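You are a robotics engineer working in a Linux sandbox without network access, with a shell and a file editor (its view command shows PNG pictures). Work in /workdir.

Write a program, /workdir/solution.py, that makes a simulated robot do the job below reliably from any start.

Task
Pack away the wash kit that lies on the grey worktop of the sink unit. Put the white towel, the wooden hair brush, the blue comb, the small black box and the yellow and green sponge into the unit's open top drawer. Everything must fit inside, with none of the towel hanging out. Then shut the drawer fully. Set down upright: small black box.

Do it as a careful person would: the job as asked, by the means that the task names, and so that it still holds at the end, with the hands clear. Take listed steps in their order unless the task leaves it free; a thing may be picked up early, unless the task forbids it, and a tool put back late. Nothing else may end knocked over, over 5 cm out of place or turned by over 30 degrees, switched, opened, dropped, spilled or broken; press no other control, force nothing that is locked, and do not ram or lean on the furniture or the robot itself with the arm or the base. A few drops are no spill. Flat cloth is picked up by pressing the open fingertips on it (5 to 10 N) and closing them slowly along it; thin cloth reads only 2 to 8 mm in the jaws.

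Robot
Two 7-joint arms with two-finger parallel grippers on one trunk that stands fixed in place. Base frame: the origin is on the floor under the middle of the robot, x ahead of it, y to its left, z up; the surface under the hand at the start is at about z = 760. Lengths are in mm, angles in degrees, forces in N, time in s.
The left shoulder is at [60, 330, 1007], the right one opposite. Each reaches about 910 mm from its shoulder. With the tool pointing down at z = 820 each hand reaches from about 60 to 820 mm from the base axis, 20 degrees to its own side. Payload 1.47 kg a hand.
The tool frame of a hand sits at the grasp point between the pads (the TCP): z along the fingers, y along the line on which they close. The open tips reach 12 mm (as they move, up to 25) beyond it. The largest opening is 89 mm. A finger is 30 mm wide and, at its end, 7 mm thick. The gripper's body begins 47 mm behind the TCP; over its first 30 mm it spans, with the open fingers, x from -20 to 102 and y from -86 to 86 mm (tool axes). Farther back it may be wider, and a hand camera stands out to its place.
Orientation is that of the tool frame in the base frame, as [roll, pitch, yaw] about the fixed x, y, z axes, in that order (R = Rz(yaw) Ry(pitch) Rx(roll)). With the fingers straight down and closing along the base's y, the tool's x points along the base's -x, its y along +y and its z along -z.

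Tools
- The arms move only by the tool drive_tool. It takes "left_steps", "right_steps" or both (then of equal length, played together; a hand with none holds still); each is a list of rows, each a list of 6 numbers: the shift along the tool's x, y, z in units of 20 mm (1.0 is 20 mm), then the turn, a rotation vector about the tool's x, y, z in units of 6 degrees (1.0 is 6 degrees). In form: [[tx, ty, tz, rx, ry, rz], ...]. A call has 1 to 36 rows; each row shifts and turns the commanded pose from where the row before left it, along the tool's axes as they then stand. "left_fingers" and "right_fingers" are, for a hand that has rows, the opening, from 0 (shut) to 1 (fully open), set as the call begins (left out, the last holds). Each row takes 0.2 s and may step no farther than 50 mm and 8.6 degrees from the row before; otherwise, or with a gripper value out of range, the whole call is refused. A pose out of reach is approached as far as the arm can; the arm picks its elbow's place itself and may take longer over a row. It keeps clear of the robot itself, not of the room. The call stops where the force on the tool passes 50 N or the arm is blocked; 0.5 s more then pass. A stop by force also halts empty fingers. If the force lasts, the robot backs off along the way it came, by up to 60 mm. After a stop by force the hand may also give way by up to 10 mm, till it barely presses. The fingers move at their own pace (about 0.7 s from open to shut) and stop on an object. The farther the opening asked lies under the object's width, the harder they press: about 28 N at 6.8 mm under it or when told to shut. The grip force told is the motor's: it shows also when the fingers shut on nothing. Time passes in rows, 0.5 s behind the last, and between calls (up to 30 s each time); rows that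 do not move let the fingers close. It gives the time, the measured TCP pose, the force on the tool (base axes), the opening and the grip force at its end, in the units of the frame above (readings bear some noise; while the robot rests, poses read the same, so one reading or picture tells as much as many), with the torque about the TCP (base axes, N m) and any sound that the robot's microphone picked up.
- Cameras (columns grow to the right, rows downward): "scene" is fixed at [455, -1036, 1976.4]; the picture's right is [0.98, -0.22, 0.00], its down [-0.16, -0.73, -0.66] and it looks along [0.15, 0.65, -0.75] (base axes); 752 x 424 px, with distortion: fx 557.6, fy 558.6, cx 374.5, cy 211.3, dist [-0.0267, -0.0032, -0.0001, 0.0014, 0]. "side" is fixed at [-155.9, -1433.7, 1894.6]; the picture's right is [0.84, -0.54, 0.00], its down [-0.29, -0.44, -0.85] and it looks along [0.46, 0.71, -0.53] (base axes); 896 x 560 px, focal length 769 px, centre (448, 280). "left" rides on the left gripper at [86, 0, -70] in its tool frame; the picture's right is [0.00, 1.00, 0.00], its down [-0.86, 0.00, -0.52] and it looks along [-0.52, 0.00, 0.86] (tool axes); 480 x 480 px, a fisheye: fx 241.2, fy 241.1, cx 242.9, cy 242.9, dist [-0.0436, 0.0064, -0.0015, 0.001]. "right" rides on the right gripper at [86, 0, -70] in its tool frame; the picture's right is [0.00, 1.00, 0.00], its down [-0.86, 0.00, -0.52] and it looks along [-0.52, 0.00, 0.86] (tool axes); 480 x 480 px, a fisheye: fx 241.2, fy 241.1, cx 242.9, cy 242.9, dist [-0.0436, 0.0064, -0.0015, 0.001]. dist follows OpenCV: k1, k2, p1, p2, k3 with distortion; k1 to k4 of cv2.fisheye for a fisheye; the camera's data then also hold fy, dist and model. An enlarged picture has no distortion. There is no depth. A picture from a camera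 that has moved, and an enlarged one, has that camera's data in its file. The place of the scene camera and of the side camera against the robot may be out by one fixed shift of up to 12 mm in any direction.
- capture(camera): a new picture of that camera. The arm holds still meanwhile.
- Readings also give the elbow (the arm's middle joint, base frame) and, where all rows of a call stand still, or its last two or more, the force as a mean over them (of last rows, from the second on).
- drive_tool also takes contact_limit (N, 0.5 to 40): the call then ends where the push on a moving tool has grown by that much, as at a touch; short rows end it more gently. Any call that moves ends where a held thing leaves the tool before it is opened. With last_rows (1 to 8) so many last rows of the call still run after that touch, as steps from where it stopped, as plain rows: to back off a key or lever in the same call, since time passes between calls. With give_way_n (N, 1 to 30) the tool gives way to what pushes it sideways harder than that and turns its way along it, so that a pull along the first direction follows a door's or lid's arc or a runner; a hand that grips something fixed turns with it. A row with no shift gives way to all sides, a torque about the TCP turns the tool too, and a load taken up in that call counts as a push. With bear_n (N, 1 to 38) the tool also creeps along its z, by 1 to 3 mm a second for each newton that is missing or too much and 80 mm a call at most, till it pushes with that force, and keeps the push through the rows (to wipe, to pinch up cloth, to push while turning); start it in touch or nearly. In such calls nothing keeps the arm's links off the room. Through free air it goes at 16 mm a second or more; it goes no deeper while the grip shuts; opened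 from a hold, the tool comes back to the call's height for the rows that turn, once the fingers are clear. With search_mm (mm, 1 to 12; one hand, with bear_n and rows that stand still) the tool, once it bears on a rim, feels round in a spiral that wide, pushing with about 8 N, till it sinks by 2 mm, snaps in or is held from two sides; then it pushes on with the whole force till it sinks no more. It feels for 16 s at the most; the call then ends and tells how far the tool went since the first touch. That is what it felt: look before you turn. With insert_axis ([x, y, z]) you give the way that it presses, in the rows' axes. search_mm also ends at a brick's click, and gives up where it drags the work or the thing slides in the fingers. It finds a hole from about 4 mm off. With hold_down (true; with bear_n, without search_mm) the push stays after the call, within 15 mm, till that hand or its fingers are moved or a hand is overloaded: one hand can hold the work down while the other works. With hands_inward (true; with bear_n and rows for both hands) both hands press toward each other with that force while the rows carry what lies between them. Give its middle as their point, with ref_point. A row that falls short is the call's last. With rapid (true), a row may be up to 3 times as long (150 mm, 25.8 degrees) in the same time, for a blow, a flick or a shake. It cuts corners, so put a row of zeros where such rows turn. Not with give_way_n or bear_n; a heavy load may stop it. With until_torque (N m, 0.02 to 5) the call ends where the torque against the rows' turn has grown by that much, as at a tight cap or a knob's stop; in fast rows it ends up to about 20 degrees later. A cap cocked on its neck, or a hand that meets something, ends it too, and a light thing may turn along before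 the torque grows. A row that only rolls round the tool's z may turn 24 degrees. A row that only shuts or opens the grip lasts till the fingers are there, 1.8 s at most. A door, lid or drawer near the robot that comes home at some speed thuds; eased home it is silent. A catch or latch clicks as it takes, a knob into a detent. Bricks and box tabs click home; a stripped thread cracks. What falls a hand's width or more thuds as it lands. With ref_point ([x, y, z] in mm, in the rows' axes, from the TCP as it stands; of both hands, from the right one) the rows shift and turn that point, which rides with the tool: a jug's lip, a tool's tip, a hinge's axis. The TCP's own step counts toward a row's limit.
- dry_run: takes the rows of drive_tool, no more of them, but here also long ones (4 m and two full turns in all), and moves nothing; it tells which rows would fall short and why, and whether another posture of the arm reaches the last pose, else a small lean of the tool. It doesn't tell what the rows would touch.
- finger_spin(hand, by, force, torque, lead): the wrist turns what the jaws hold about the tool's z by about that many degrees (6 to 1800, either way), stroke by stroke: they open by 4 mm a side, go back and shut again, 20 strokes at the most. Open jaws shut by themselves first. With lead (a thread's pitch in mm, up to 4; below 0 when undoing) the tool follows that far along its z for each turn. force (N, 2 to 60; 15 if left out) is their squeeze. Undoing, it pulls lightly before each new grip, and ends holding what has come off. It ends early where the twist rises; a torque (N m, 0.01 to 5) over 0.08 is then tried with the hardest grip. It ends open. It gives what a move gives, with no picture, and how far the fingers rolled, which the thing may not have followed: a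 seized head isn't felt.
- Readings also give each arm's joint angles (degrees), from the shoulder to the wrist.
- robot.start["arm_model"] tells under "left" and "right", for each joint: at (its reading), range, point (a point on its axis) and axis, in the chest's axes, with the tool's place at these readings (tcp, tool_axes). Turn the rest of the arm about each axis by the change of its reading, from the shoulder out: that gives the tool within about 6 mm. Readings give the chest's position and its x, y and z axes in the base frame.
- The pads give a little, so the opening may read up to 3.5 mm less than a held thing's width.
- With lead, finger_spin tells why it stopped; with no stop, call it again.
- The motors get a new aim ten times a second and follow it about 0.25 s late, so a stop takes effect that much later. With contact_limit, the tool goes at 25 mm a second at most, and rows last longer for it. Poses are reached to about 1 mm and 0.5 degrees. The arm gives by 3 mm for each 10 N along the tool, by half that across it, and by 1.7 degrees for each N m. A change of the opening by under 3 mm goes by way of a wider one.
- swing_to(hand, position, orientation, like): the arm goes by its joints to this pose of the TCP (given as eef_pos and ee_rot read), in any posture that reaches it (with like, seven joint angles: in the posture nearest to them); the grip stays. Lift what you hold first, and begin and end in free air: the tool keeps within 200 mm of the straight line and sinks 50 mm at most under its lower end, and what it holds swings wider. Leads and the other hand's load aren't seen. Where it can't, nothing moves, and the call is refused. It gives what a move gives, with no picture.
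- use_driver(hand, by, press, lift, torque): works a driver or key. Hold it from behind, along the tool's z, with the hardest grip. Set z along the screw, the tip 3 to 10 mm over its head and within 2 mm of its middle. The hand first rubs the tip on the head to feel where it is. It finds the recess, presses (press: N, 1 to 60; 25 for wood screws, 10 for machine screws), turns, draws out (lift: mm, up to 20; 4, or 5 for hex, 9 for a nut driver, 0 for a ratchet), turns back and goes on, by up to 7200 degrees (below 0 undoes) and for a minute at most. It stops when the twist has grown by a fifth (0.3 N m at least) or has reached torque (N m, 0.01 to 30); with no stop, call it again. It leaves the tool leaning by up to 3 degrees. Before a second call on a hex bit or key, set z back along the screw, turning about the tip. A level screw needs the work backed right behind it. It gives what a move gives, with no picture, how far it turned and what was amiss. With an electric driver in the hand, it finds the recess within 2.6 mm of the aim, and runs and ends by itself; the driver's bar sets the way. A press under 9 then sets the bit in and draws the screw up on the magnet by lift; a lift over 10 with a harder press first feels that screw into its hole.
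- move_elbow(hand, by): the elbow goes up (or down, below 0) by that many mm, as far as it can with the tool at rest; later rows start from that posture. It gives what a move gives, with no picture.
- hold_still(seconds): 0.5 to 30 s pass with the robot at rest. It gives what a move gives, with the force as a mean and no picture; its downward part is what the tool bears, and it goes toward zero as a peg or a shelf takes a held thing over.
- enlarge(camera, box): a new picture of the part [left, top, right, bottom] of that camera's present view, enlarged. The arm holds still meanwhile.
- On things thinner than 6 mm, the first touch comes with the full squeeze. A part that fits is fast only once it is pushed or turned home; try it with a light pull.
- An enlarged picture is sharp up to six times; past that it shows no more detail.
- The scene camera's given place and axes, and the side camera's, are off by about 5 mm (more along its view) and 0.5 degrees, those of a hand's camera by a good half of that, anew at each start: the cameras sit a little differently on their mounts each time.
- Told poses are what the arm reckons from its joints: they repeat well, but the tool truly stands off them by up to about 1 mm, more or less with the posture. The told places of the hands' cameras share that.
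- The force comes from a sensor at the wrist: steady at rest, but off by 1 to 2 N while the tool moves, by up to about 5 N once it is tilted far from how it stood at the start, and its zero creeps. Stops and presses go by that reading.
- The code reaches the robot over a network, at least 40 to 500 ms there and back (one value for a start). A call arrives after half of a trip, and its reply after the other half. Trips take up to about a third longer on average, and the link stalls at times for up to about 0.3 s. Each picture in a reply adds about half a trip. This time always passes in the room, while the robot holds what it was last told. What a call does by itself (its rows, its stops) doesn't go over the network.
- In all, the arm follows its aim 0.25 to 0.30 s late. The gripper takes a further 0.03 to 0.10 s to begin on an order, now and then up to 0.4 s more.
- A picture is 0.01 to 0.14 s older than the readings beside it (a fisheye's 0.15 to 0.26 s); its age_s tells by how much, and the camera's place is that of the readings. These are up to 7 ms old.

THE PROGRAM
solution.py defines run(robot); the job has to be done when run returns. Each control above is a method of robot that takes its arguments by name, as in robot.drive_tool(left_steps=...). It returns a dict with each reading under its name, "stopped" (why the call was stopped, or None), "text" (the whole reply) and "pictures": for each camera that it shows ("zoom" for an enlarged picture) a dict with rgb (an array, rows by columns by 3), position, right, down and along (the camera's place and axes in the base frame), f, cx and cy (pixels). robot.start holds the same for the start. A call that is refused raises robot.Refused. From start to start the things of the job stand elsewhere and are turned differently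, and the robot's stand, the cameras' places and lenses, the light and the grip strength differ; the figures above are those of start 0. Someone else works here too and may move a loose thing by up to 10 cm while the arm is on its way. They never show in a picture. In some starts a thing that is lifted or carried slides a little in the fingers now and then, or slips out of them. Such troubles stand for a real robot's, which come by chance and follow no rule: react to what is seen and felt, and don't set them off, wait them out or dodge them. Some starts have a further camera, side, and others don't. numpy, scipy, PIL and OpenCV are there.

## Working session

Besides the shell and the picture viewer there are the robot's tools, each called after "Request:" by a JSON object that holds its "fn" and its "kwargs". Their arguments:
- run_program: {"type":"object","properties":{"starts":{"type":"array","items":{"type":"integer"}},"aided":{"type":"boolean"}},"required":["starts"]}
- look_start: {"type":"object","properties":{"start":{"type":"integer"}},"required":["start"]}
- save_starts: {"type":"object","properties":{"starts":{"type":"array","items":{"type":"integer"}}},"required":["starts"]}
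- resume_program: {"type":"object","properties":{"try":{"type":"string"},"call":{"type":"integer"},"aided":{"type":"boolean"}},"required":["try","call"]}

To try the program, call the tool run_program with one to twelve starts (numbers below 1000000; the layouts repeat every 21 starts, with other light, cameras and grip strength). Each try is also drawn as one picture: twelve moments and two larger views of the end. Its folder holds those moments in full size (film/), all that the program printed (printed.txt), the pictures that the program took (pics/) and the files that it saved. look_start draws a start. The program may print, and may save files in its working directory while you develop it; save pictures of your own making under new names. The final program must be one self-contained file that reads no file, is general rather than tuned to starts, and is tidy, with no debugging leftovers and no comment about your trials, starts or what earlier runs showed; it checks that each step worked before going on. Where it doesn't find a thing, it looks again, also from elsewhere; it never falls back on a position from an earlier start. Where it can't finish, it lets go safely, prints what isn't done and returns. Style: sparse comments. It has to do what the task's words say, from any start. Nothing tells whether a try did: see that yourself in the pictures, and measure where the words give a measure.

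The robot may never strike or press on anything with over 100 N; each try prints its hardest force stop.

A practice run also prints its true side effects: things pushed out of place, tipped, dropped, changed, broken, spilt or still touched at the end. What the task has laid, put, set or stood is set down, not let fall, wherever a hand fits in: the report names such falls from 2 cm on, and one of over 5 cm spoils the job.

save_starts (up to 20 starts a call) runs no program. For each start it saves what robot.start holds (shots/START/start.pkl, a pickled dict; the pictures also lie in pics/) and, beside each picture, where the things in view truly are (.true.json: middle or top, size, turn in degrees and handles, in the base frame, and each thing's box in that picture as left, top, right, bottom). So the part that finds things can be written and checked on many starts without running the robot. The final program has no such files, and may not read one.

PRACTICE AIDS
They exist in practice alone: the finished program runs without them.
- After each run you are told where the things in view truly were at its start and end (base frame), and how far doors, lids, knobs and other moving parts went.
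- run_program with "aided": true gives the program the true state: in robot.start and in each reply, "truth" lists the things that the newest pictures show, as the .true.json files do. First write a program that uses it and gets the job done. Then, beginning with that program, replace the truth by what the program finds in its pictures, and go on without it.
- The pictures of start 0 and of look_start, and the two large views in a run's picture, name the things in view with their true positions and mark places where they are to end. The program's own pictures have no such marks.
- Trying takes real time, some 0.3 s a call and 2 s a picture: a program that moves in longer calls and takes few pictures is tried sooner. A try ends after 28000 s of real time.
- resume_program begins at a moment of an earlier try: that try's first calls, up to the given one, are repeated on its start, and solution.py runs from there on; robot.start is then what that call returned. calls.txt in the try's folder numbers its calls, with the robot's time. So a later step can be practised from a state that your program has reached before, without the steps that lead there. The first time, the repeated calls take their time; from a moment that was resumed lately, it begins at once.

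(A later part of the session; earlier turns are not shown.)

```bash
cd /workdir && cat src/45_cloth.py src/50_arms.py
```

```text
def largest_part(mask):
    labels, count = ndimage.label(mask)
    return labels == 1 + np.argmax(np.bincount(labels.ravel())[1:]) if count else mask


def towel_on_worktop(scene, strict=0.72, cell=3.0):
    """Points of the worktop that the towel covers: a patch that is bright once soft shadows and sheen are taken out."""
    view = scene.view
    grid = plane_grid(np.arange(8, TOP_BACK - 25, cell), np.arange(TOP_RIGHT + 5, SINK_RIM[1] - 5, cell), TOP + 3)
    pixels = view.project(grid)
    shown = view.shows(pixels)
    if shown.mean() < 0.1:
        return np.zeros((0, 2))
    nearest = ndimage.distance_transform_edt(~shown, return_distances=False, return_indices=True)
    light = ndimage.median_filter(view.sample(scene.bright, pixels)[tuple(nearest)], 5)
    slopes = [np.diff(light, axis=k, append=np.take(light, [-1], k)) for k in (0, 1)]
    steep = np.hypot(*[ndimage.gaussian_filter(s, 1.0) for s in slopes])
    sharp = ndimage.binary_dilation(steep > 0.025)
    source = sum(np.diff(s * sharp, axis=k, prepend=0) for k, s in enumerate(slopes))
    waves = [2 * np.cos(np.pi * np.arange(n) / n) - 2 for n in light.shape]
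    albedo = fft.idctn(fft.dctn(source) / (waves[0][:, None] + waves[1] - 1e-5))
    albedo -= np.percentile(albedo[shown], 30)
    bright = ndimage.binary_opening(shown & (albedo > 0.15) & (view.sample(scene.tint, pixels) < 0.15), iterations=2)
    if not bright.any():
        return np.zeros((0, 2))
    bright = ndimage.binary_closing(bright & (albedo > strict * np.percentile(albedo[bright], 60)), iterations=2)
    patch = largest_part(ndimage.binary_opening(ndimage.binary_fill_holes(bright), iterations=3))
    border = patch & ndimage.binary_dilation(~patch) & ndimage.binary_erosion(shown, iterations=3)
    edged = ndimage.binary_dilation(steep > 0.03, iterations=2)
    log("towel patch", patch.sum() * 9 / 1000, border.any() and edged[border].mean() * 100)  #dbg
    real = patch.sum() * cell ** 2 > 2500 and border.any() and edged[border].mean() > 0.62
    return grid[patch & real][:, :2]


def towel_in_drawer(scene, empty, cell=3.0):
    """Points of the drawer's floor that the towel covers, and whether it lies over the rim.

    The towel is warmer in tint and rougher than the empty drawer was.
    """
    unit = scene.unit
    front = INNER_FRONT - unit.pull
    layers = [(s.view, s.unit.pull, ndimage.gaussian_filter(s.red - s.blue, 2.0), np.log(s.grain(0.7, 1.6, 11) + 0.001),
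               ndimage.gaussian_filter(s.bright, 1.5)) for s in (scene, empty)]

    def change(points):
        values, shown = [], True
        for view, pull, *maps in layers:
            pixels = view.project(points + [unit.pull - pull, 0, 0])
            shown = shown & view.shows(pixels) & ~hidden(view.origin, points, unit.worktop() + unit.drawer())
            values.append(np.array([view.sample(layer, pixels) for layer in maps]))
        return *(values[0] - values[1]), shown

    grid = plane_grid(np.arange(front + 4, 60, cell), np.arange(-WALL_IN + 4, WALL_IN - 3, cell), FLOOR + 2)
    warmer, rougher, _, shown = change(grid)
    if shown.mean() < 0.2:
        raise Trouble("the drawer is hidden")
    cast = np.percentile(warmer[shown], 25)
    patch = ndimage.binary_opening(shown & ((warmer - cast) / 0.03 + rougher.clip(0, 1) / 1.5 > 0.75), iterations=2)
    patch = largest_part(ndimage.binary_fill_holes(patch))
    if patch.sum() * cell ** 2 < 600:
        return np.zeros((0, 2)), False
    heap = grid[patch][:, :2]
    wall, us, vs = (WALL_IN + WALL_OUT) / 2, np.arange(front, -12, cell), np.arange(-WALL_IN, WALL_IN, cell)
    rims = [plane_grid(us, [side * wall], WALL_TOP + 2).reshape(-1, 3) for side in (-1, 1)]
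    rims.append(plane_grid([(PANEL_OUT + PANEL_IN) / 2 - unit.pull], vs, PANEL_TOP + 2).reshape(-1, 3))
    over = False
    for rim in rims:
        warmer, _, lighter, shown = change(rim)
        near = cKDTree(heap).query(rim[:, :2])[0] < 55
        over |= ndimage.binary_opening(near & shown & ((warmer - cast > 0.02) | (lighter < -0.45)), np.ones(4)).any()
        log("rim", np.percentile((warmer - cast)[shown], [10, 50, 90, 100]) * 1000 if shown.any() else None, shown.any() and lighter[shown].min() * 100, near.sum())  #dbg
    return heap, over


@functools.cache
def hand_spheres(width):
    """The gripper as spheres (x, y, z, radius) in tool axes: the fingers, and all the rest."""
    tip, half = tip_reach(width), width / 2
    knuckle = np.array([np.interp(width, [0, 30, 58, OPEN], values) for values in ([45, 60, 70, 79], [-42, -46, -54, -68])])
    fingers, rest = [], []
    for side in (-1, 1):
        fingers += [(x, side * (half + 3.5), tip - d, 3.5) for x in (-12.5, 0, 12.5) for d in (3.5, 12, 21, 30, 39)]
        fingers += [(0, side * (half + 6), tip - d, 7.5) for d in (14, 22, 30)]
        joint = np.array([half + 7, tip - 45])
        for y, z in [*np.linspace(joint, knuckle, 4), *np.linspace(knuckle, (48, -88), 3)[1:]]:
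            rest.append((0, side * y, z, 10))
        rest += [(side * 7, y, -58, 11) for y in (-40, 40)]
        for z, depth in ((-57, 15), (-75, 17), (-95, 20), (-118, 23), (-142, 26)):
            rest += [(side * depth, y, z, 11) for y in (-41, -20, 0, 20, 41)]
    rest += [(0, y, z, 25) for y in (-27, 27) for z in (-85, -110, -135)]
    rest += [(-47, y, z, 10) for y in (-9, 9) for z in (-90, -101, -112)]
    rest += [(93, 0, -82, 19), (70, 0, -101, 8), (52, 0, -113, 8)]
    rest += [(0, 0, z, 42) for z in (-165, -200, -235, -265)] + [(0, 0, -165, 57)]
    return np.array(fingers), np.array(rest)


def block(low, high):
    return (*np.add(low, high) / 2, *np.subtract(high, low) / 2, 0, 0)


def gaps(points, blocks):
    """Distance, up to 100, from each point to the nearest block (centre, half size, yaw, rounding of its upright edges)."""
    nearest = np.full(points.shape[:-1], 100.0)
    low, high = points.reshape(-1, 3).min(0) - 100, points.reshape(-1, 3).max(0) + 100
    for u, v, z, a, b, c, yaw, radius in blocks:
        extent = np.array([a, b, c] if yaw == 0 else [a + b, a + b, c])
        if np.any([u, v, z] + extent < low) or np.any([u, v, z] - extent > high):
            continue
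        local = np.abs((points - [u, v, z]) @ turn_z(yaw)) - [a - radius, b - radius, c]
        x, y, up = np.moveaxis(local, -1, 0)
        flat = np.hypot(np.maximum(x, 0), np.maximum(y, 0)) + np.minimum(np.maximum(x, y), 0) - radius
        nearest = np.minimum(nearest, np.hypot(np.maximum(flat, 0), np.maximum(up, 0)) + np.minimum(np.maximum(flat, up), 0))
    return nearest


def in_space(poses, points):
    poses = np.atleast_2d(poses)
    return poses[:, None, :3] + np.einsum("nij,kj->nki", tool_axes(poses), points[:, :3])


def between(start, end, step, turn):
    """Evenly spaced poses after `start`, up to `end`."""
    change = np.subtract(end, start)
    count = int(max(np.linalg.norm(change[:3]) / step, np.linalg.norm(change[3:]) / turn)) + 1
    return start + np.outer(np.arange(1, count + 1) / count, change)


def along(waypoints, step=18.0, turn=8.0):
    return np.vstack([waypoints[0], *(between(a, b, step, turn) for a, b in zip(waypoints, waypoints[1:]))])


def rows_for(poses):
    axes = tool_axes(poses)
    shifts = np.einsum("nji,nj->ni", axes[:-1], np.diff(poses[:, :3], axis=0))
    turns = Rotation.from_matrix(np.swapaxes(axes[:-1], 1, 2) @ axes[1:]).as_rotvec(degrees=True)
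    return np.c_[shifts / 20, turns / 6].tolist()


class Arms:
    """The robot's arms and hand cameras, addressed in the unit's frame."""

    def __init__(self, robot):
        self.robot, self.reading = robot, robot.start
        self.unit, self.aim, self.elbow_play = None, {}, 20.0

    def set_unit(self, unit):
        self.unit = unit
        self.aim = {hand: self.measured(hand) for hand in SHOULDER}

    def shoulder(self, hand):
        return self.unit.point(SHOULDER[hand])

    def azimuth(self, hand, place):
        return wrap(bearing(np.asarray(place)[..., :2] - self.shoulder(hand)[:2]) + self.unit.yaw) - self.unit.yaw

    def unwound(self, hand, poses):
        """The same poses with the yaw that twists the wrist least."""
        poses = np.array(poses, float)
        azimuth = self.azimuth(hand, poses)
        poses[..., 3] = azimuth + wrap(poses[..., 3] - azimuth)
        return poses

    def measured(self, hand):
        roll, pitch, yaw = self.reading[hand + "_ee_rot"]
        place = self.unit.point(self.reading[hand + "_eef_pos"])
        twist = self.reading[hand + "_joint angles"][6] * (1 if hand == "left" else -1)
        near = self.azimuth(hand, place) + twist
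        return np.r_[place, near + wrap(yaw - self.unit.yaw - near), -pitch, wrap(roll - 180)]

    def width(self, hand):
        return self.reading[hand + "_gripper_width"]

    def force(self, hand):
        return np.array(self.reading[hand + "_contact_force"]) @ turn_z(self.unit.yaw)

    def wrist(self, hand, poses):
        poses = np.atleast_2d(poses)
        down = tool_axes(poses)[..., 2]
        behind = poses[:, :3] - WRIST_BACK * down
        inward = self.shoulder(hand) - behind
        inward -= down * np.sum(inward * down, 1)[:, None]
        inward /= np.linalg.norm(inward, axis=1)[:, None] + 1e-9
        return behind + WRIST_ASIDE * inward, inward, np.cross(inward, down)

    def stretch(self, hand, poses):
        return np.linalg.norm(self.wrist(hand, poses)[0] - self.shoulder(hand), axis=1)

    def forearm_axes(self, hand, wrist):
        """With the elbow up: the way from the wrist back to the shoulder, its upward normal, and the forearm's angle to it."""
        back = self.shoulder(hand) - wrist
        span = np.linalg.norm(back, axis=1)[:, None]
        up = [0, 0, 1] - back * back[:, 2:] / span ** 2
        angle = np.arccos(((span ** 2 + FOREARM ** 2 - UPPER_ARM ** 2) / (2 * span * FOREARM)).clip(0, 1))
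        return back / span, up / (np.linalg.norm(up, axis=1)[:, None] + 1e-9), angle

    def reaches(self, hand, poses, slack=0.0):
        """Whether the arm gets to each pose without winding up its wrist."""
        poses = np.atleast_2d(poses)
        stretch, twist = self.stretch(hand, poses), np.abs(poses[:, 3] - self.azimuth(hand, poses))
        return (stretch > REACH_MIN - 4 * slack) & (stretch < REACH_MAX + slack) & (twist < 135 + 12 * slack)

    def wrist_bent(self, hand, poses, least):
        """Whether the hand points at least this far below the forearm's line; a straight wrist may flip over."""
        down = tool_axes(poses)[..., 2]
        back, up, angle = self.forearm_axes(hand, self.wrist(hand, poses)[0])
        angle = angle + np.radians(12.5)
        straight = -np.sum(down * (back * np.cos(angle) + up * np.sin(angle)), 1)
        upward = np.sum(down * (up * np.cos(angle) - back * np.sin(angle)), 1)
        return (straight < np.cos(np.radians(least))) & (upward < 0.5 * np.sqrt(1 - straight.clip(-1, 1) ** 2))

    def forearm(self, hand, poses):
        """Spheres round the wrist and the forearm."""
        wrist, inward, aside = self.wrist(hand, poses)
        back, up, angle = self.forearm_axes(hand, wrist)
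        way = back * np.cos(angle) + 0.7 * up * np.sin(angle)
        return np.stack([wrist - 38 * inward, wrist + 40 * aside, wrist - 40 * aside]
                        + [wrist + d * way for d in (0, 70, 140, 210, 280)], 1), 50.0

    def drive(self, hand, rows, width=None, **options):
        if width is not None:
            options[hand + "_fingers"] = float(np.clip(width / OPEN, 0, 1))
        self.reading = self.robot.drive_tool(**{hand + "_steps": rows}, **options)
        return self.reading["stopped"]

    def move(self, hand, waypoints, step=42.0, width=None, **options):
        """Go through the waypoints with a short rest at each; gives the reason for a stop, or None."""
        poses = [self.aim[hand]]
        for waypoint in waypoints:
            poses += [*between(poses[-1], waypoint, step, 7.5), np.array(waypoint, float)]
        stopped = None
        for first in range(0, len(poses) - 1, 36):
            stopped = self.drive(hand, rows_for(np.array(poses[first:first + 37])), width, **options)
            width = None
            if stopped:
                break
        now = self.measured(hand)
        now[3] = poses[-1][3] + wrap(now[3] - poses[-1][3]) if not stopped else now[3]
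        arrived = not stopped and np.all(np.abs(now - poses[-1]) < [2.5, 2.5, 2.5, 1.2, 1.2, 1.2])
        self.aim[hand] = poses[-1] if arrived else now
        return stopped

    def go(self, hand, waypoints, **options):
        """A move through free air, which has to arrive."""
        for _ in range(2):
            stopped = self.move(hand, waypoints, **options)
            miss = np.abs(self.aim[hand] - waypoints[-1])
            if stopped or miss.max() > 25:
                raise Trouble(stopped or "the arm fell short")
            if not miss.any():
                return
            waypoints, options = waypoints[-1:], {}

    def fingers(self, hand, width, rows=1, **options):
        stopped = self.drive(hand, [[0.0] * 6] * rows, width, **options)
        if options:
            self.aim[hand] = self.measured(hand)
        return stopped

    def tidy_posture(self, hand):
        """Keep the elbow up and the wrist unflipped, so that the joints stay far from their ends."""
        joints, pose = self.reading[hand + "_joint angles"], self.aim[hand]
        if abs(joints[2]) > 95 or abs(joints[4]) > 135 or joints[5] < 0:
            inward, yaw = -heading(self.azimuth(hand, pose)), self.azimuth(hand, (0, 0)) + self.unit.yaw
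            ways = ([raised(pose, 40), np.r_[pose[:2] + d * inward, max(pose[2], 1160), pose[3:]]] for d in (0, 80, 160))
            way = next((way for way in ways if self.feasible(hand, way)), None)
            if way:
                self.go(hand, way)
                home, first = np.r_[SHOULDER[hand][:2] + 440 * heading(yaw), 1200], yaw if hand == "right" else -yaw
                with contextlib.suppress(self.robot.Refused):
                    self.reading = self.robot.swing_to(hand=hand, position=home.tolist(), orientation=[180, 0, float(yaw)],
                                                       like=[float(first), 5, 0, 85, 0, 85, 0])
                self.aim[hand] = self.measured(hand)
            log("swing", joints, bool(way), self.reading[hand + "_joint angles"])  #dbg
        elif abs(joints[2]) > self.elbow_play:
            with contextlib.suppress(self.robot.Refused):
                self.reading = self.robot.move_elbow(hand=hand, by=150)
            self.aim[hand] = self.measured(hand)
            self.elbow_play = max(abs(self.reading[hand + "_joint angles"][2]) + 8, 30)
            log("elbow", joints, self.reading[hand + "_joint angles"])  #dbg

    def feasible(self, hand, waypoints):
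        poses = along([self.aim[hand], *waypoints], 200, 30)
        try:
            return "short" not in self.robot.dry_run(**{hand + "_steps": rows_for(poses)})["text"]
        except self.robot.Refused:
            return False

    def picture(self, camera, box=None):
        reply = self.robot.capture(camera=camera) if box is None else self.robot.enlarge(camera=camera, box=box)
        self.shot = reply  #dbg
        picture = reply["pictures"][camera if box is None else "zoom"]
        return View(picture, camera, self.width(camera)) if camera in SHOULDER else View(picture)
```

```bash
cd /workdir && cat src/60_plan.py
```

```text
CAMERA_PLACE, CAMERA_LEAN = np.array([86.0, 0.0, -70.0]), 31.0
SLOTS = {"brush": (-200, -50), "box": (-200, 100), "comb": (-112, -52), "sponge": (-112, 94)}
TOWEL, PINCH_OPENING, RELEASE, SKIM = (332.0, 175.0), 62.0, 13.0, 12.0


def tip_drop(width, tilt):
    """How far the fingertips' lowest corner lies under the TCP."""
    return tip_reach(width) * np.cos(np.radians(tilt)) + 15 * np.abs(np.sin(np.radians(tilt)))


def column(place, radius, low, high):
    return (*place[:2], (low + high) / 2, radius, radius, (high - low) / 2, 0, radius)


def holds(thing):
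    """Ways to take a thing: turn of the hand, offset along the thing, width in the jaws, tips' height, cost."""
    length, width, _ = thing.size
    if thing.name == "box":
        shifts, height = ((0,), 6) if thing.upright else ((-4, 4), 3)
        return ([(turn, shift, width, height, 0) for turn in (0, 180) for shift in shifts]
                + [(turn, 0, length, height, 0) for turn in (90, 270)])
    options = {"brush": [(-10, width, 8, 0), (12, width, 8, 10), (-72, HANDLE_WIDTH, 8, 14), (-100, HANDLE_WIDTH, 8, 40)],
               "comb": [(shift, width, 0, abs(shift) ** 2 / 90) for shift in (0, -25, 25, -50, 50)],
               "sponge": [(shift, width, 5, abs(shift) / 2) for shift in (0, -20, 20)]}[thing.name]
    if thing.name == "comb" and thing.overhangs:
        along, across = heading(thing.yaw)
        options.append((-(thing.place[0] + 24 + 40 * abs(across)) / along, width, -14, -100))
    return [(turn, *option) for turn in (0, 180) for option in options]


@dataclass
class Move:
    """How a hand comes from `hover` to `grasp`, and carries the thing, `held` square in its jaws, along `path` to `goal`."""
    hand: str
    hover: np.ndarray
    grasp: np.ndarray
    opening: float
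    width: float
    depth: float = 0.0
    held: Thing = None
    path: list = None
    goal: Thing = None


class Planner:
    """What is known of the room, and moves that keep clear of it."""

    def __init__(self, arms):
        self.arms, self.things = arms, {}
        self.jug, self.heap = None, np.zeros((0, 2))

    @property
    def hands(self):
        return sorted(SHOULDER, key=lambda hand: np.linalg.norm(self.arms.shoulder(hand)[:2] - (100, 50)))

    def surfaces(self):
        unit = self.arms.unit
        return [block(*unit.worktop()[0]), block((PANEL_IN - unit.pull, -WALL_OUT, 730), (INNER_BACK - unit.pull, WALL_OUT, FLOOR))]

    def jug_blocks(self):
        if self.jug is None:
            return []
        u, v = self.jug
        return [column(self.jug, (JUG_FOOT + JUG_RIM) / 2 + 5, TOP, TOP + JUG_HEIGHT / 2),
                column((u + 3, v), JUG_RIM + 8, TOP + JUG_HEIGHT / 2, TOP + JUG_HEIGHT + 4),
                block((u - JUG_HANDLE - 5, v - 17, TOP + 20), (u, v + 17, TOP + JUG_HEIGHT))]

    def obstacles(self, skip=()):
        unit = self.arms.unit
        blocks = [block(*part) for part in unit.drawer()]
        blocks += [block((TOP_BACK, -900, 0), (900, TOP_LEFT, 2500)), block((0, PANEL_HALF + 40, 0), (TOP_BACK, TOP_LEFT, TOP_UNDER)),
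                   block((300, 500, TOP), (TOP_BACK, 780, 1300)), column(unit.point((0, 0, 0)), 45, 0, 2000)]
        blocks += [column(self.arms.shoulder(hand), 75, 0, 1070) for hand in SHOULDER]
        return blocks + self.jug_blocks() + [part for thing in self.things.values() if thing.name not in skip for part in thing.blocks()]

    def finger_gap(self, poses, width, blocks):
        fingers = hand_spheres(round(width))[0]
        return (gaps(in_space(poses, fingers), blocks) - fingers[:, 3]).min(1)

    def body_gap(self, hand, poses, width, blocks):
        rest = hand_spheres(round(width))[1]
        forearm, radius = self.arms.forearm(hand, poses)
        points = np.concatenate([in_space(poses, rest), forearm], 1)
        return (gaps(points, blocks) - np.r_[rest[:, 3], [radius] * forearm.shape[1]]).min(1)

    def gap(self, hand, poses, width, blocks):
        return np.minimum(self.finger_gap(poses, width, blocks), self.body_gap(hand, poses, width, blocks))

    def free(self, hand, waypoints, width, margin=14.0):
        """Whether the empty hand can follow the waypoints; it may keep the nearness that their ends have."""
        poses = along(waypoints)
        if not self.arms.reaches(hand, poses[1:], 4).all():
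            return False
        gap = self.gap(hand, poses, width, self.obstacles() + self.surfaces())
        return gap.min() > min(margin, gap[0] - 1, gap[-1] - 1)

    def route(self, hand, goal, width):
        """Waypoints for the empty hand to the goal, or None."""
        start, shoulder = self.arms.aim[hand], self.arms.shoulder(hand)

        def level(pose, z):
            return raised(pose, max(z - pose[2], 0))

        def drawn_in(pose):
            way = pose[:2] - shoulder[:2]
            place = shoulder[:2] + way * np.clip(np.linalg.norm(way), 400, 540) / np.linalg.norm(way)
            return np.r_[place, np.clip(pose[2], 1090, 1200), pose[3], np.clip(pose[4], 0, 20), 0]

        options = [[]]
        for z in (max(start[2], goal[2]), 1010, 1090):
            options += [[level(start, z)], [level(goal, z)], [level(start, z), level(goal, z)]]
        middle = drawn_in((start + goal) / 2)
        for via in ([drawn_in(start)], [drawn_in(goal)], [drawn_in(start), drawn_in(goal)], [drawn_in(start), middle, drawn_in(goal)]):
            options += [via, [level(start, 990), *via], [*via, level(goal, 990)], [level(start, 990), *via, level(goal, 990)]]
        for via in options:
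            if self.free(hand, [start, *via, goal], width) and self.arms.feasible(hand, [*via, goal]):
                return [*via, goal]
        return None

    def park(self, hand):
        place = self.arms.unit.point(np.add(SHOULDER[hand], (250, np.sign(SHOULDER[hand][1]) * 230, 170)))
        return np.r_[place, self.arms.azimuth(hand, place), 0, 0]

    def viewpoints(self, hand, target, distance, turn=0.0):
        """Poses from which the hand's camera looks at the target, the best first."""
        blocks = self.obstacles() + self.surfaces()
        for lean, off in itertools.product((0, 10, -10, 20, -20, 30, 40), (turn, turn / 2, 0)):
            yaw = self.arms.azimuth(hand, target) + off
            pose = np.r_[target, yaw, CAMERA_LEAN + lean, 0]
            pose[:3] -= distance * np.r_[np.sin(np.radians(lean)) * heading(yaw), -np.cos(np.radians(lean))]
            pose[:3] -= tool_axes(pose) @ CAMERA_PLACE
            if self.arms.reaches(hand, pose, -5)[0] and self.gap(hand, pose, OPEN, blocks)[0] > 25:
                yield pose

    @staticmethod
    def hovers(poses, back=55.0, up=45.0):
        hovers = np.array(poses, float)
        hovers[..., :3] += [0, 0, up] - back * tool_axes(poses)[..., 2]
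        return hovers

    def lifted(self, hand, pose, by):
        """The pose raised, and drawn toward the shoulder as far as the arm's reach asks."""
        inward = -heading(self.arms.azimuth(hand, pose))
        options = raised(pose, by) + np.outer([0, 10, 20, 35], np.r_[inward, 0, 0, 0, 0])
        return options[np.argmax(self.arms.reaches(hand, options))]

    def withdrawn(self, hand, pose, width):
        """Where the open hand goes after letting go: up if it can, else back from the worktop's edge."""
        by, blocks = 100 if pose[2] < TOP + 60 else 30, self.surfaces()[:1]
        options = [self.lifted(hand, pose - [back, 0, 0, 0, 0, 0], by * share) for share in (1, 0.5) for back in (0, 40, 80)]
        return max(options, key=lambda end: min(self.gap(hand, np.linspace(pose, end, 6)[1:], width, blocks).min(), 5))

    def grasps(self, hand, thing, skews, tilts):
        """Grasps that are in reach and clear of the rest, the best first."""
        rows = np.array([(*hold, skew, tilt) for hold in holds(thing) for skew in skews for tilt in tilts])
        turn, shift, width, height, cost, skew, tilt = rows.T
        places = thing.world(np.outer(shift, [1, 0, 0]))
        poses = np.c_[places, thing.yaw + turn + skew, tilt, 0 * tilt]
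        pad = [(-np.clip(t, -12, 12), 0, tip_reach(w)) if thing.name == "comb" else (0, 0, tip_reach(w) - 12)
               for t, w in zip(tilt, width)]
        poses[:, :2] -= np.einsum("nij,nj->ni", tool_axes(poses), pad)[:, :2]
        poses[:, 2] += height + [tip_drop(w, t) for w, t in zip(width, tilt)]
        poses = self.arms.unwound(hand, poses)
        hovers = self.hovers(poses)
        cost = cost + np.abs(tilt) + 2 * np.abs(skew) + np.abs(poses[:, 3] - self.arms.azimuth(hand, poses)) / 12
        cost += np.maximum(self.arms.stretch(hand, hovers) - REACH_MAX + 15, 0) / 2
        usable = np.flatnonzero(self.arms.reaches(hand, poses) & self.arms.reaches(hand, hovers))
        others, queue = self.obstacles((thing.name,)), [(cost[k], k, None) for k in usable]
        heapq.heapify(queue)
        while queue:
            price, k, move = heapq.heappop(queue)
            if move:
                yield move
                continue
            way = np.linspace(poses[k], hovers[k], 6)
            for spare in (26, 15):
                opening = min(width[k] + spare + abs(skew[k]) * 0.6 + skew[k] ** 2 / 150, OPEN)
                gap = min(self.finger_gap(way, opening, others).min() + 2, self.finger_gap(way, opening, thing.blocks()).min() + 4,
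                          *[self.body_gap(hand, way, w, others + self.surfaces()).min() for w in (opening, width[k])],
                          self.body_gap(hand, way, width[k], thing.blocks()).min() + 3,
                          self.finger_gap(way, opening, self.surfaces()).min() + 2 if height[k] < 0 else 100)
                if gap > 6:
                    price += max(14 - gap, 0) + (26 - spare) / 2 + max(35 - self.gap(hand, way, opening, self.jug_blocks()).min(), 0)
                    held = thing.moved(places[k, :2] - shift[k] * heading(thing.yaw + skew[k]), thing.yaw + skew[k], thing.base)
                    heapq.heappush(queue, (price, k, Move(hand, hovers[k], poses[k], opening, width[k], max(-height[k], 0), held)))
                    break

    def neighbours(self, thing, in_drawer):
        """What the thing must keep clear of; the sponge may lie on the comb."""
        return self.obstacles((thing.name, "comb") if thing.name == "sponge" and in_drawer else (thing.name,))

    def spots(self, thing, region):
        """Free places for the thing, as rows of u, v, yaw and cost, the best first."""
        pull, yaws = self.arms.unit.pull, range(0, 360, 30)
        if region == "drawer":
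            home = np.add(SLOTS[thing.name], (350 - pull, 0))
            us, vs = home[0] + np.arange(-120, 121, 10), home[1] + np.arange(-240, 241, 10)
            us, vs = us[(us > INNER_FRONT - pull) & (us < -40)], vs[np.abs(vs) < WALL_IN]
        elif region == "edge":
            home, us, vs, yaws = np.array([28, np.clip(thing.place[1], -40, 40)]), [28], np.arange(-130, 131, 10), (0, 180)
        else:
            home, us, vs = np.array([75, 20]), np.arange(75, 300, 25), np.arange(-130, 300, 25)
        spots = np.array(list(itertools.product(us, vs, yaws, [0])), float)
        spots[:, 3] = np.linalg.norm(spots[:, :2] - home, axis=1)
        footprint = thing.footprint()
        middle = (footprint.min(0) + footprint.max(0)) / 2
        poses = np.c_[spots[:, :2], np.full(len(spots), (FLOOR if region == "drawer" else TOP) + 2), spots[:, 2], 0 * spots[:, :2]]
        points = in_space(poses, footprint - middle)
        spots[:, :2] = in_space(poses, -middle[None])[:, 0, :2]
        margin = gaps(points, self.neighbours(thing, region == "drawer")).min(1)
        if region == "drawer":
            good = (margin > 9) & (points[..., 0].max(1) < -15)
            spots[:, 3] += 400 * (gaps(points, self.obstacles((thing.name,))) < 3).mean(1)
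            if len(self.heap):
                covered = (cKDTree(self.heap).query(points[..., :2], distance_upper_bound=8)[0] < 8).mean(1)
                spots[:, 3] += covered * (2000 if thing.name == "box" else 150)
        elif region == "edge":
            good = margin > 25
        else:
            good = (margin > 35) & (points[..., 0].min(1) > 25) & (points[..., 1].min(1) > TOP_RIGHT + 25)
            good &= points[..., 1].max(1) < SINK_RIM[1] - 15
        spots = spots[good]
        return spots[np.argsort(spots[:, 3])]

    def carry(self, move, spots, base, limit, flip):
        """Fill in the way from the grasp to a spot that costs at most `limit` more than the best; `flip` stands the thing on its end."""
        hand, thing, arms = move.hand, move.held, self.arms
        size = SIZES[thing.name] if flip else thing.size
        centre = (thing.world(np.array([0, 0, thing.size[2] / 2])) - move.grasp[:3]) @ tool_axes(move.grasp)
        poses = np.tile(move.grasp, (len(spots), 1))
        poses[:, 3] += spots[:, 2] - thing.yaw
        poses[:, 4] += flip
        poses[:, :3] = np.c_[spots[:, :2], np.full(len(spots), base + size[2] / 2 + move.depth)] - tool_axes(poses) @ centre
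        poses = arms.unwound(hand, poses)
        twist = np.abs(poses[:, 3] - arms.azimuth(hand, poses))
        cost = spots[:, 3] + (np.abs(wrap(poses[:, 3] - 90, 180)) if base == FLOOR else twist)
        usable = (cost < cost.min() + limit) & arms.reaches(hand, poses) & arms.reaches(hand, raised(poses, TOP + 40 - base))
        usable &= arms.wrist_bent(hand, poses, 30)
        cost += (np.abs(poses[:, 3] - move.grasp[3]) + twist) / 12
        if base == TOP:
            usable &= arms.reaches(hand, poses * [1, 1, 1, 1, 0.1, 0] + [0, 0, 100, 0, 0, 0])
        others, surfaces, opening = self.neighbours(thing, base == FLOOR), self.surfaces(), min(move.width + RELEASE, OPEN)

        def has_room(k):
            way = np.linspace(poses[k], raised(poses[k], TOP + 40 - base), 7)
            return (self.finger_gap(way[:3], opening, others).min() > 5 and self.finger_gap(way[0], move.width, surfaces)[0] > -0.5
                    and self.body_gap(hand, way, opening, others + surfaces).min() > 7)

        for k in itertools.islice(filter(has_room, sorted(np.flatnonzero(usable), key=lambda k: cost[k])[:150]), 4):
            for path in self.carry_paths(move, poses[k], base, flip):
                if self.carries(move, along(path[:-1])):
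                    return replace(move, path=path, goal=Thing(thing.name, spots[k, :2], spots[k, 2], base, size))
        return None

    def carries(self, move, poses):
        """Whether the hand and its load keep clear of everything at these poses."""
        thing = move.held
        outline = np.vstack([thing.footprint() + [0, 0, z] for z in (0, thing.size[2])])
        load = in_space(poses, (thing.world(outline) - move.grasp[:3]) @ tool_axes(move.grasp))
        blocks = self.obstacles((thing.name,)) + self.surfaces()
        low = load[load[..., 2] < FLOOR + 35]
        if len(low) and len(self.heap) and cKDTree(self.heap).query(low[:, :2])[0].min() < 8:
            return False
        return (self.arms.reaches(move.hand, poses, 3).all() and self.arms.wrist_bent(move.hand, poses, 22).all()
                and gaps(load, blocks).min() > 6 and self.gap(move.hand, poses, move.width, blocks).min() > 4)

    def carry_paths(self, move, goal, base, flip):
        """Ways from the grasp to the goal: low ones first, and into or out of the drawer only over the worktop's front edge."""
        thing = move.held
        heights = [thing.base + SKIM, FLOOR + 52] if thing.in_drawer and base == FLOOR else [] if flip else [TOP + SKIM, TOP + 42]
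        backs, sideways = ((0, 50, 100), (0,)) if thing.in_drawer else ((0,), (0, -60, 60, -120, 120))
        for height, back, aside, share in itertools.product(heights + [TOP + 65], backs, sideways, (0.5, 1, 0)):
            height += move.depth
            clear = raised(move.grasp, min(FLOOR + 52, height) - thing.base)
            path = [clear, clear - [back, 0, 0, 0, 0, 0]] if thing.in_drawer else []
            start = self.lifted(move.hand, move.grasp - [back, 0, 0, 0, 0, 0], height - thing.base)
            end = raised(goal, height - base - move.depth)
            via = start + share * (end - start)
            via[:3] = (start[:3] + end[:3]) / 2
            if (base == FLOOR) != thing.in_drawer:
                outer = start if base == FLOOR else end
                via[:2] = min(outer[0], 70), np.clip(outer[1], -90, 90)
            detour = (start + via) / 2 if base == FLOOR else via
            detour[:2] += aside * heading(bearing(via - start) + 90)
            if aside and (self.arms.unit.support(detour) != TOP or detour[0] < 30):
                continue
            over = [raised(goal, PANEL_TOP + 12 - FLOOR)] if base == FLOOR and height > TOP else []
            path += [start, *[detour] * bool(aside), via, end, *over, goal]
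            yield [pose for pose, last in zip(path, [move.grasp] + path) if np.abs(pose - last).max() > 1]

    def moves(self, thing, may_shift):
        """Moves into the drawer or, where that helps and is allowed, to a handier place on the worktop; the best first."""
        leaning, skews = range(-35, 76, 5), (0, -10, 10, -20, 20) + (-35, 35, -50, 50) * (thing.name == "brush")
        fetch = [("worktop", skews, leaning, np.inf, 0)] * may_shift
        if thing.name == "box" and not thing.upright:
            stages = [("worktop", (0,), (55, 50), np.inf, -90), ("worktop", (0,), (-35, -40), np.inf, 90), *fetch]
        else:
            stages = [("drawer", (0,), range(-10, 21, 5), 45, 0), *fetch * (not thing.in_drawer), ("drawer", (0,), leaning, np.inf, 0)]
            if thing.name == "comb" and may_shift and not thing.in_drawer:
                stages = stages[::2] if thing.overhangs else [("edge", skews, leaning, np.inf, 0), *fetch, *stages[::2]]
        spots = {region: self.spots(thing, region) for region in {stage[0] for stage in stages}}
        for hand, (region, skews, tilts, limit, flip) in itertools.product(self.hands, stages):
            places = spots[region]
            if region == "worktop" and not flip:
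                gain = np.linalg.norm(thing.place - (75, 20)) - np.linalg.norm(places[:, :2] - (75, 20), axis=1)
                places = places[(gain > 30) | (np.abs(wrap(places[:, 2] - thing.yaw, 180)) > 40) | thing.in_drawer]
            for grasp in itertools.islice(self.grasps(hand, thing, skews, tilts), 10 * bool(len(places))):
                if not flip or abs(wrap(grasp.grasp[3] - thing.yaw, 180)) < 45:
                    if move := self.carry(grasp, places, FLOOR if region == "drawer" else TOP, limit, flip):
                        yield move

    def pinches(self, hand, points, base):
        """Pinches of the towel that covers these points, each with its way to the drawer, the best first."""
        arms, tree = self.arms, cKDTree(points)
        rim = cv2.convexHull(np.float32(points))[:, 0]
        places = points[np.unique(np.round(points / 12), axis=0, return_index=True)[1]]
        hang = np.linalg.norm(places[:, None] - rim, axis=2).max(1)
        if len(places) * 12 ** 2 < 0.85 * np.prod(TOWEL):
            hang = np.minimum(hang + np.hypot(*TOWEL) / 2, TOWEL[0])
        k, off, tilt = np.array(list(itertools.product(range(len(places)), (0, -25, 25, -90, 90), range(0, 31, 5)))).T
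        poses = np.c_[places[k], base + 4 + tip_drop(PINCH_OPENING, tilt), arms.azimuth(hand, places[k]) + off, tilt, 0 * tilt]
        poses[:, :2] -= (tool_axes(poses) @ [-8, 0, tip_reach(PINCH_OPENING)])[:, :2]
        pads = plane_grid([-24, 0, 22], np.array([-1, 0, 1]) * (PINCH_OPENING / 2 + 16), tip_reach(PINCH_OPENING)).reshape(-1, 3)
        outside = (tree.query(in_space(poses, pads)[..., :2], distance_upper_bound=4)[0] > 4).sum(1)
        hovers = self.hovers(poses)
        cost = hang[k] + 5 * tilt + np.abs(off) / 3 + 80 * outside + np.maximum(arms.stretch(hand, hovers) - REACH_MAX + 15, 0)
        usable = np.flatnonzero(arms.reaches(hand, poses) & arms.reaches(hand, hovers) & (outside < 5))
        others = self.obstacles()
        for i in sorted(usable, key=lambda i: cost[i])[:400]:
            way = np.linspace(poses[i], hovers[i], 5)
            if min(self.gap(hand, way, width, others).min() for width in (PINCH_OPENING, 5)) > 8:
                path = self.towel_path(hand, poses[i], hang[k[i]])
                if path:
                    yield Move(hand, hovers[i], poses[i], PINCH_OPENING, 5.0, path=path)

    def towel_path(self, hand, pinch, hang):
        """Up until the towel hangs free, over the drawer, and down into its rear."""
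        arms, blocks = self.arms, self.obstacles() + self.surfaces()
        height, front = TOP + hang + 55, INNER_FRONT - arms.unit.pull
        inward = -heading(arms.azimuth(hand, pinch))
        tops = [np.r_[pinch[:2] + shift * inward, height, pinch[3], tilt, 0]
                for shift in (0, 30, 60, 100) for tilt in np.arange(pinch[4], 61, 5)]
        for top in [top for top in tops if arms.reaches(hand, top, -4)[0]][:2]:
            for yaw, tilt in itertools.product((0, -20, 20), (30, 20, 10)):
                yaw = arms.unwound(hand, [0, 0, 0, yaw, 0, 0])[3]
                low = np.array([front * 0.42, 0, FLOOR + 150, yaw, tilt, 0])
                end = np.array([front * 0.25, 0, FLOOR + 52, yaw, 35, 0])
                path = [self.lifted(hand, pinch, 50), top, raised(low, height - low[2]), low, end]
                poses = along(path)
                if arms.reaches(hand, poses, 2).all() and self.gap(hand, poses, 44, blocks).min() > 7:
                    return path
        return None

    def tuck(self, hand, place, opening):
        """A stroke of the fingertips just over the drawer's floor, from `place` to the worktop's edge."""
        blocks = self.obstacles()
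        for inward, yaw, (depth, lean), tilt in itertools.product((0, 15, 30, 50), (0, -20, 20), ((-8, 50), (-45, 35)), (25, 10, 0, -15)):
            v, yaw = place[1] - np.sign(place[1]) * inward, self.arms.unwound(hand, [0, 0, 0, yaw, 0, 0])[3]
            way = np.linspace([place[0], v, 0, yaw, tilt, 0], [depth, v, 0, yaw, lean, 0], 7)
            way[:, :2] -= (tool_axes(way) @ [15, 0, tip_reach(opening)])[:, :2]
            way[:, 2] = FLOOR + 3 + tip_drop(opening, way[:, 4])
            above, back = raised(way[0], 150), raised(way[-1] - [70, 0, 0, 0, 15, 0], 60)
            poses = along([above, *way, back])
            if self.arms.reaches(hand, poses).all() and self.gap(hand, poses, opening, blocks + self.surfaces()[:1]).min() > 6:
                return above, way, back
        return None

    def pushes(self, hand):
        """Poses with the shut fingertips on the drawer's front, and how far each can push it, the best first."""
        arms, pull = self.arms, self.arms.unit.pull
        rows = np.array(list(itertools.product((0,), (-165, -140, 0, 140, 165), (790, 825, 858), range(0, 360, 30),
                                               range(0, 76, 15), range(-75, 76, 15))), float)
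        ahead = tool_axes(rows)[..., 2]
        rows = rows[(ahead[:, 0] > 0.4) & (ahead[:, 2] < -0.2) & ((rows[:, 1] != 0) | (rows[:, 2] > 830))]
        fingers = hand_spheres(0)[0]
        rows[:, 0] = PANEL_OUT - pull - (in_space(rows, fingers)[..., 0] + fingers[:, 3]).max(1)
        rows = arms.unwound(hand, rows)
        strokes = np.linspace(-30, pull + 8, 12)
        reach = np.array([arms.reaches(hand, rows + [stroke, 0, 0, 0, 0, 0], -4) for stroke in strokes]).cumprod(0).sum(0)
        twist = np.abs(rows[:, 3] - arms.azimuth(hand, rows + [pull / 2, 0, 0, 0, 0, 0]))
        cost = twist / 3 + rows[:, 4] / 2 + np.abs(rows[:, 5]) + np.abs(rows[:, 1]) / 20
        drawer, fixed = self.obstacles()[:5], self.obstacles()[5:] + self.surfaces()[:1]
        found = []
        for k in sorted(np.flatnonzero(reach > 6), key=lambda k: cost[k]):
            if self.body_gap(hand, rows[k], 0, drawer)[0] > 10 and self.finger_gap(rows[k], 0, drawer[1:])[0] > 8:
                way = rows[k] + np.outer(strokes[:reach[k]], [1, 0, 0, 0, 0, 0])
                count = np.cumprod(self.gap(hand, way, 0, fixed) > np.interp(strokes[:reach[k]], [pull - 60, pull + 8], [30, 2])).sum()
                if count == len(strokes) or count > 6 and pull > 200:
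                    found.append((cost[k] - 6 * count, rows[k], strokes[count - 1]))
        return [(pose, stroke) for _, pose, stroke in sorted(found, key=lambda entry: entry[0])]
```

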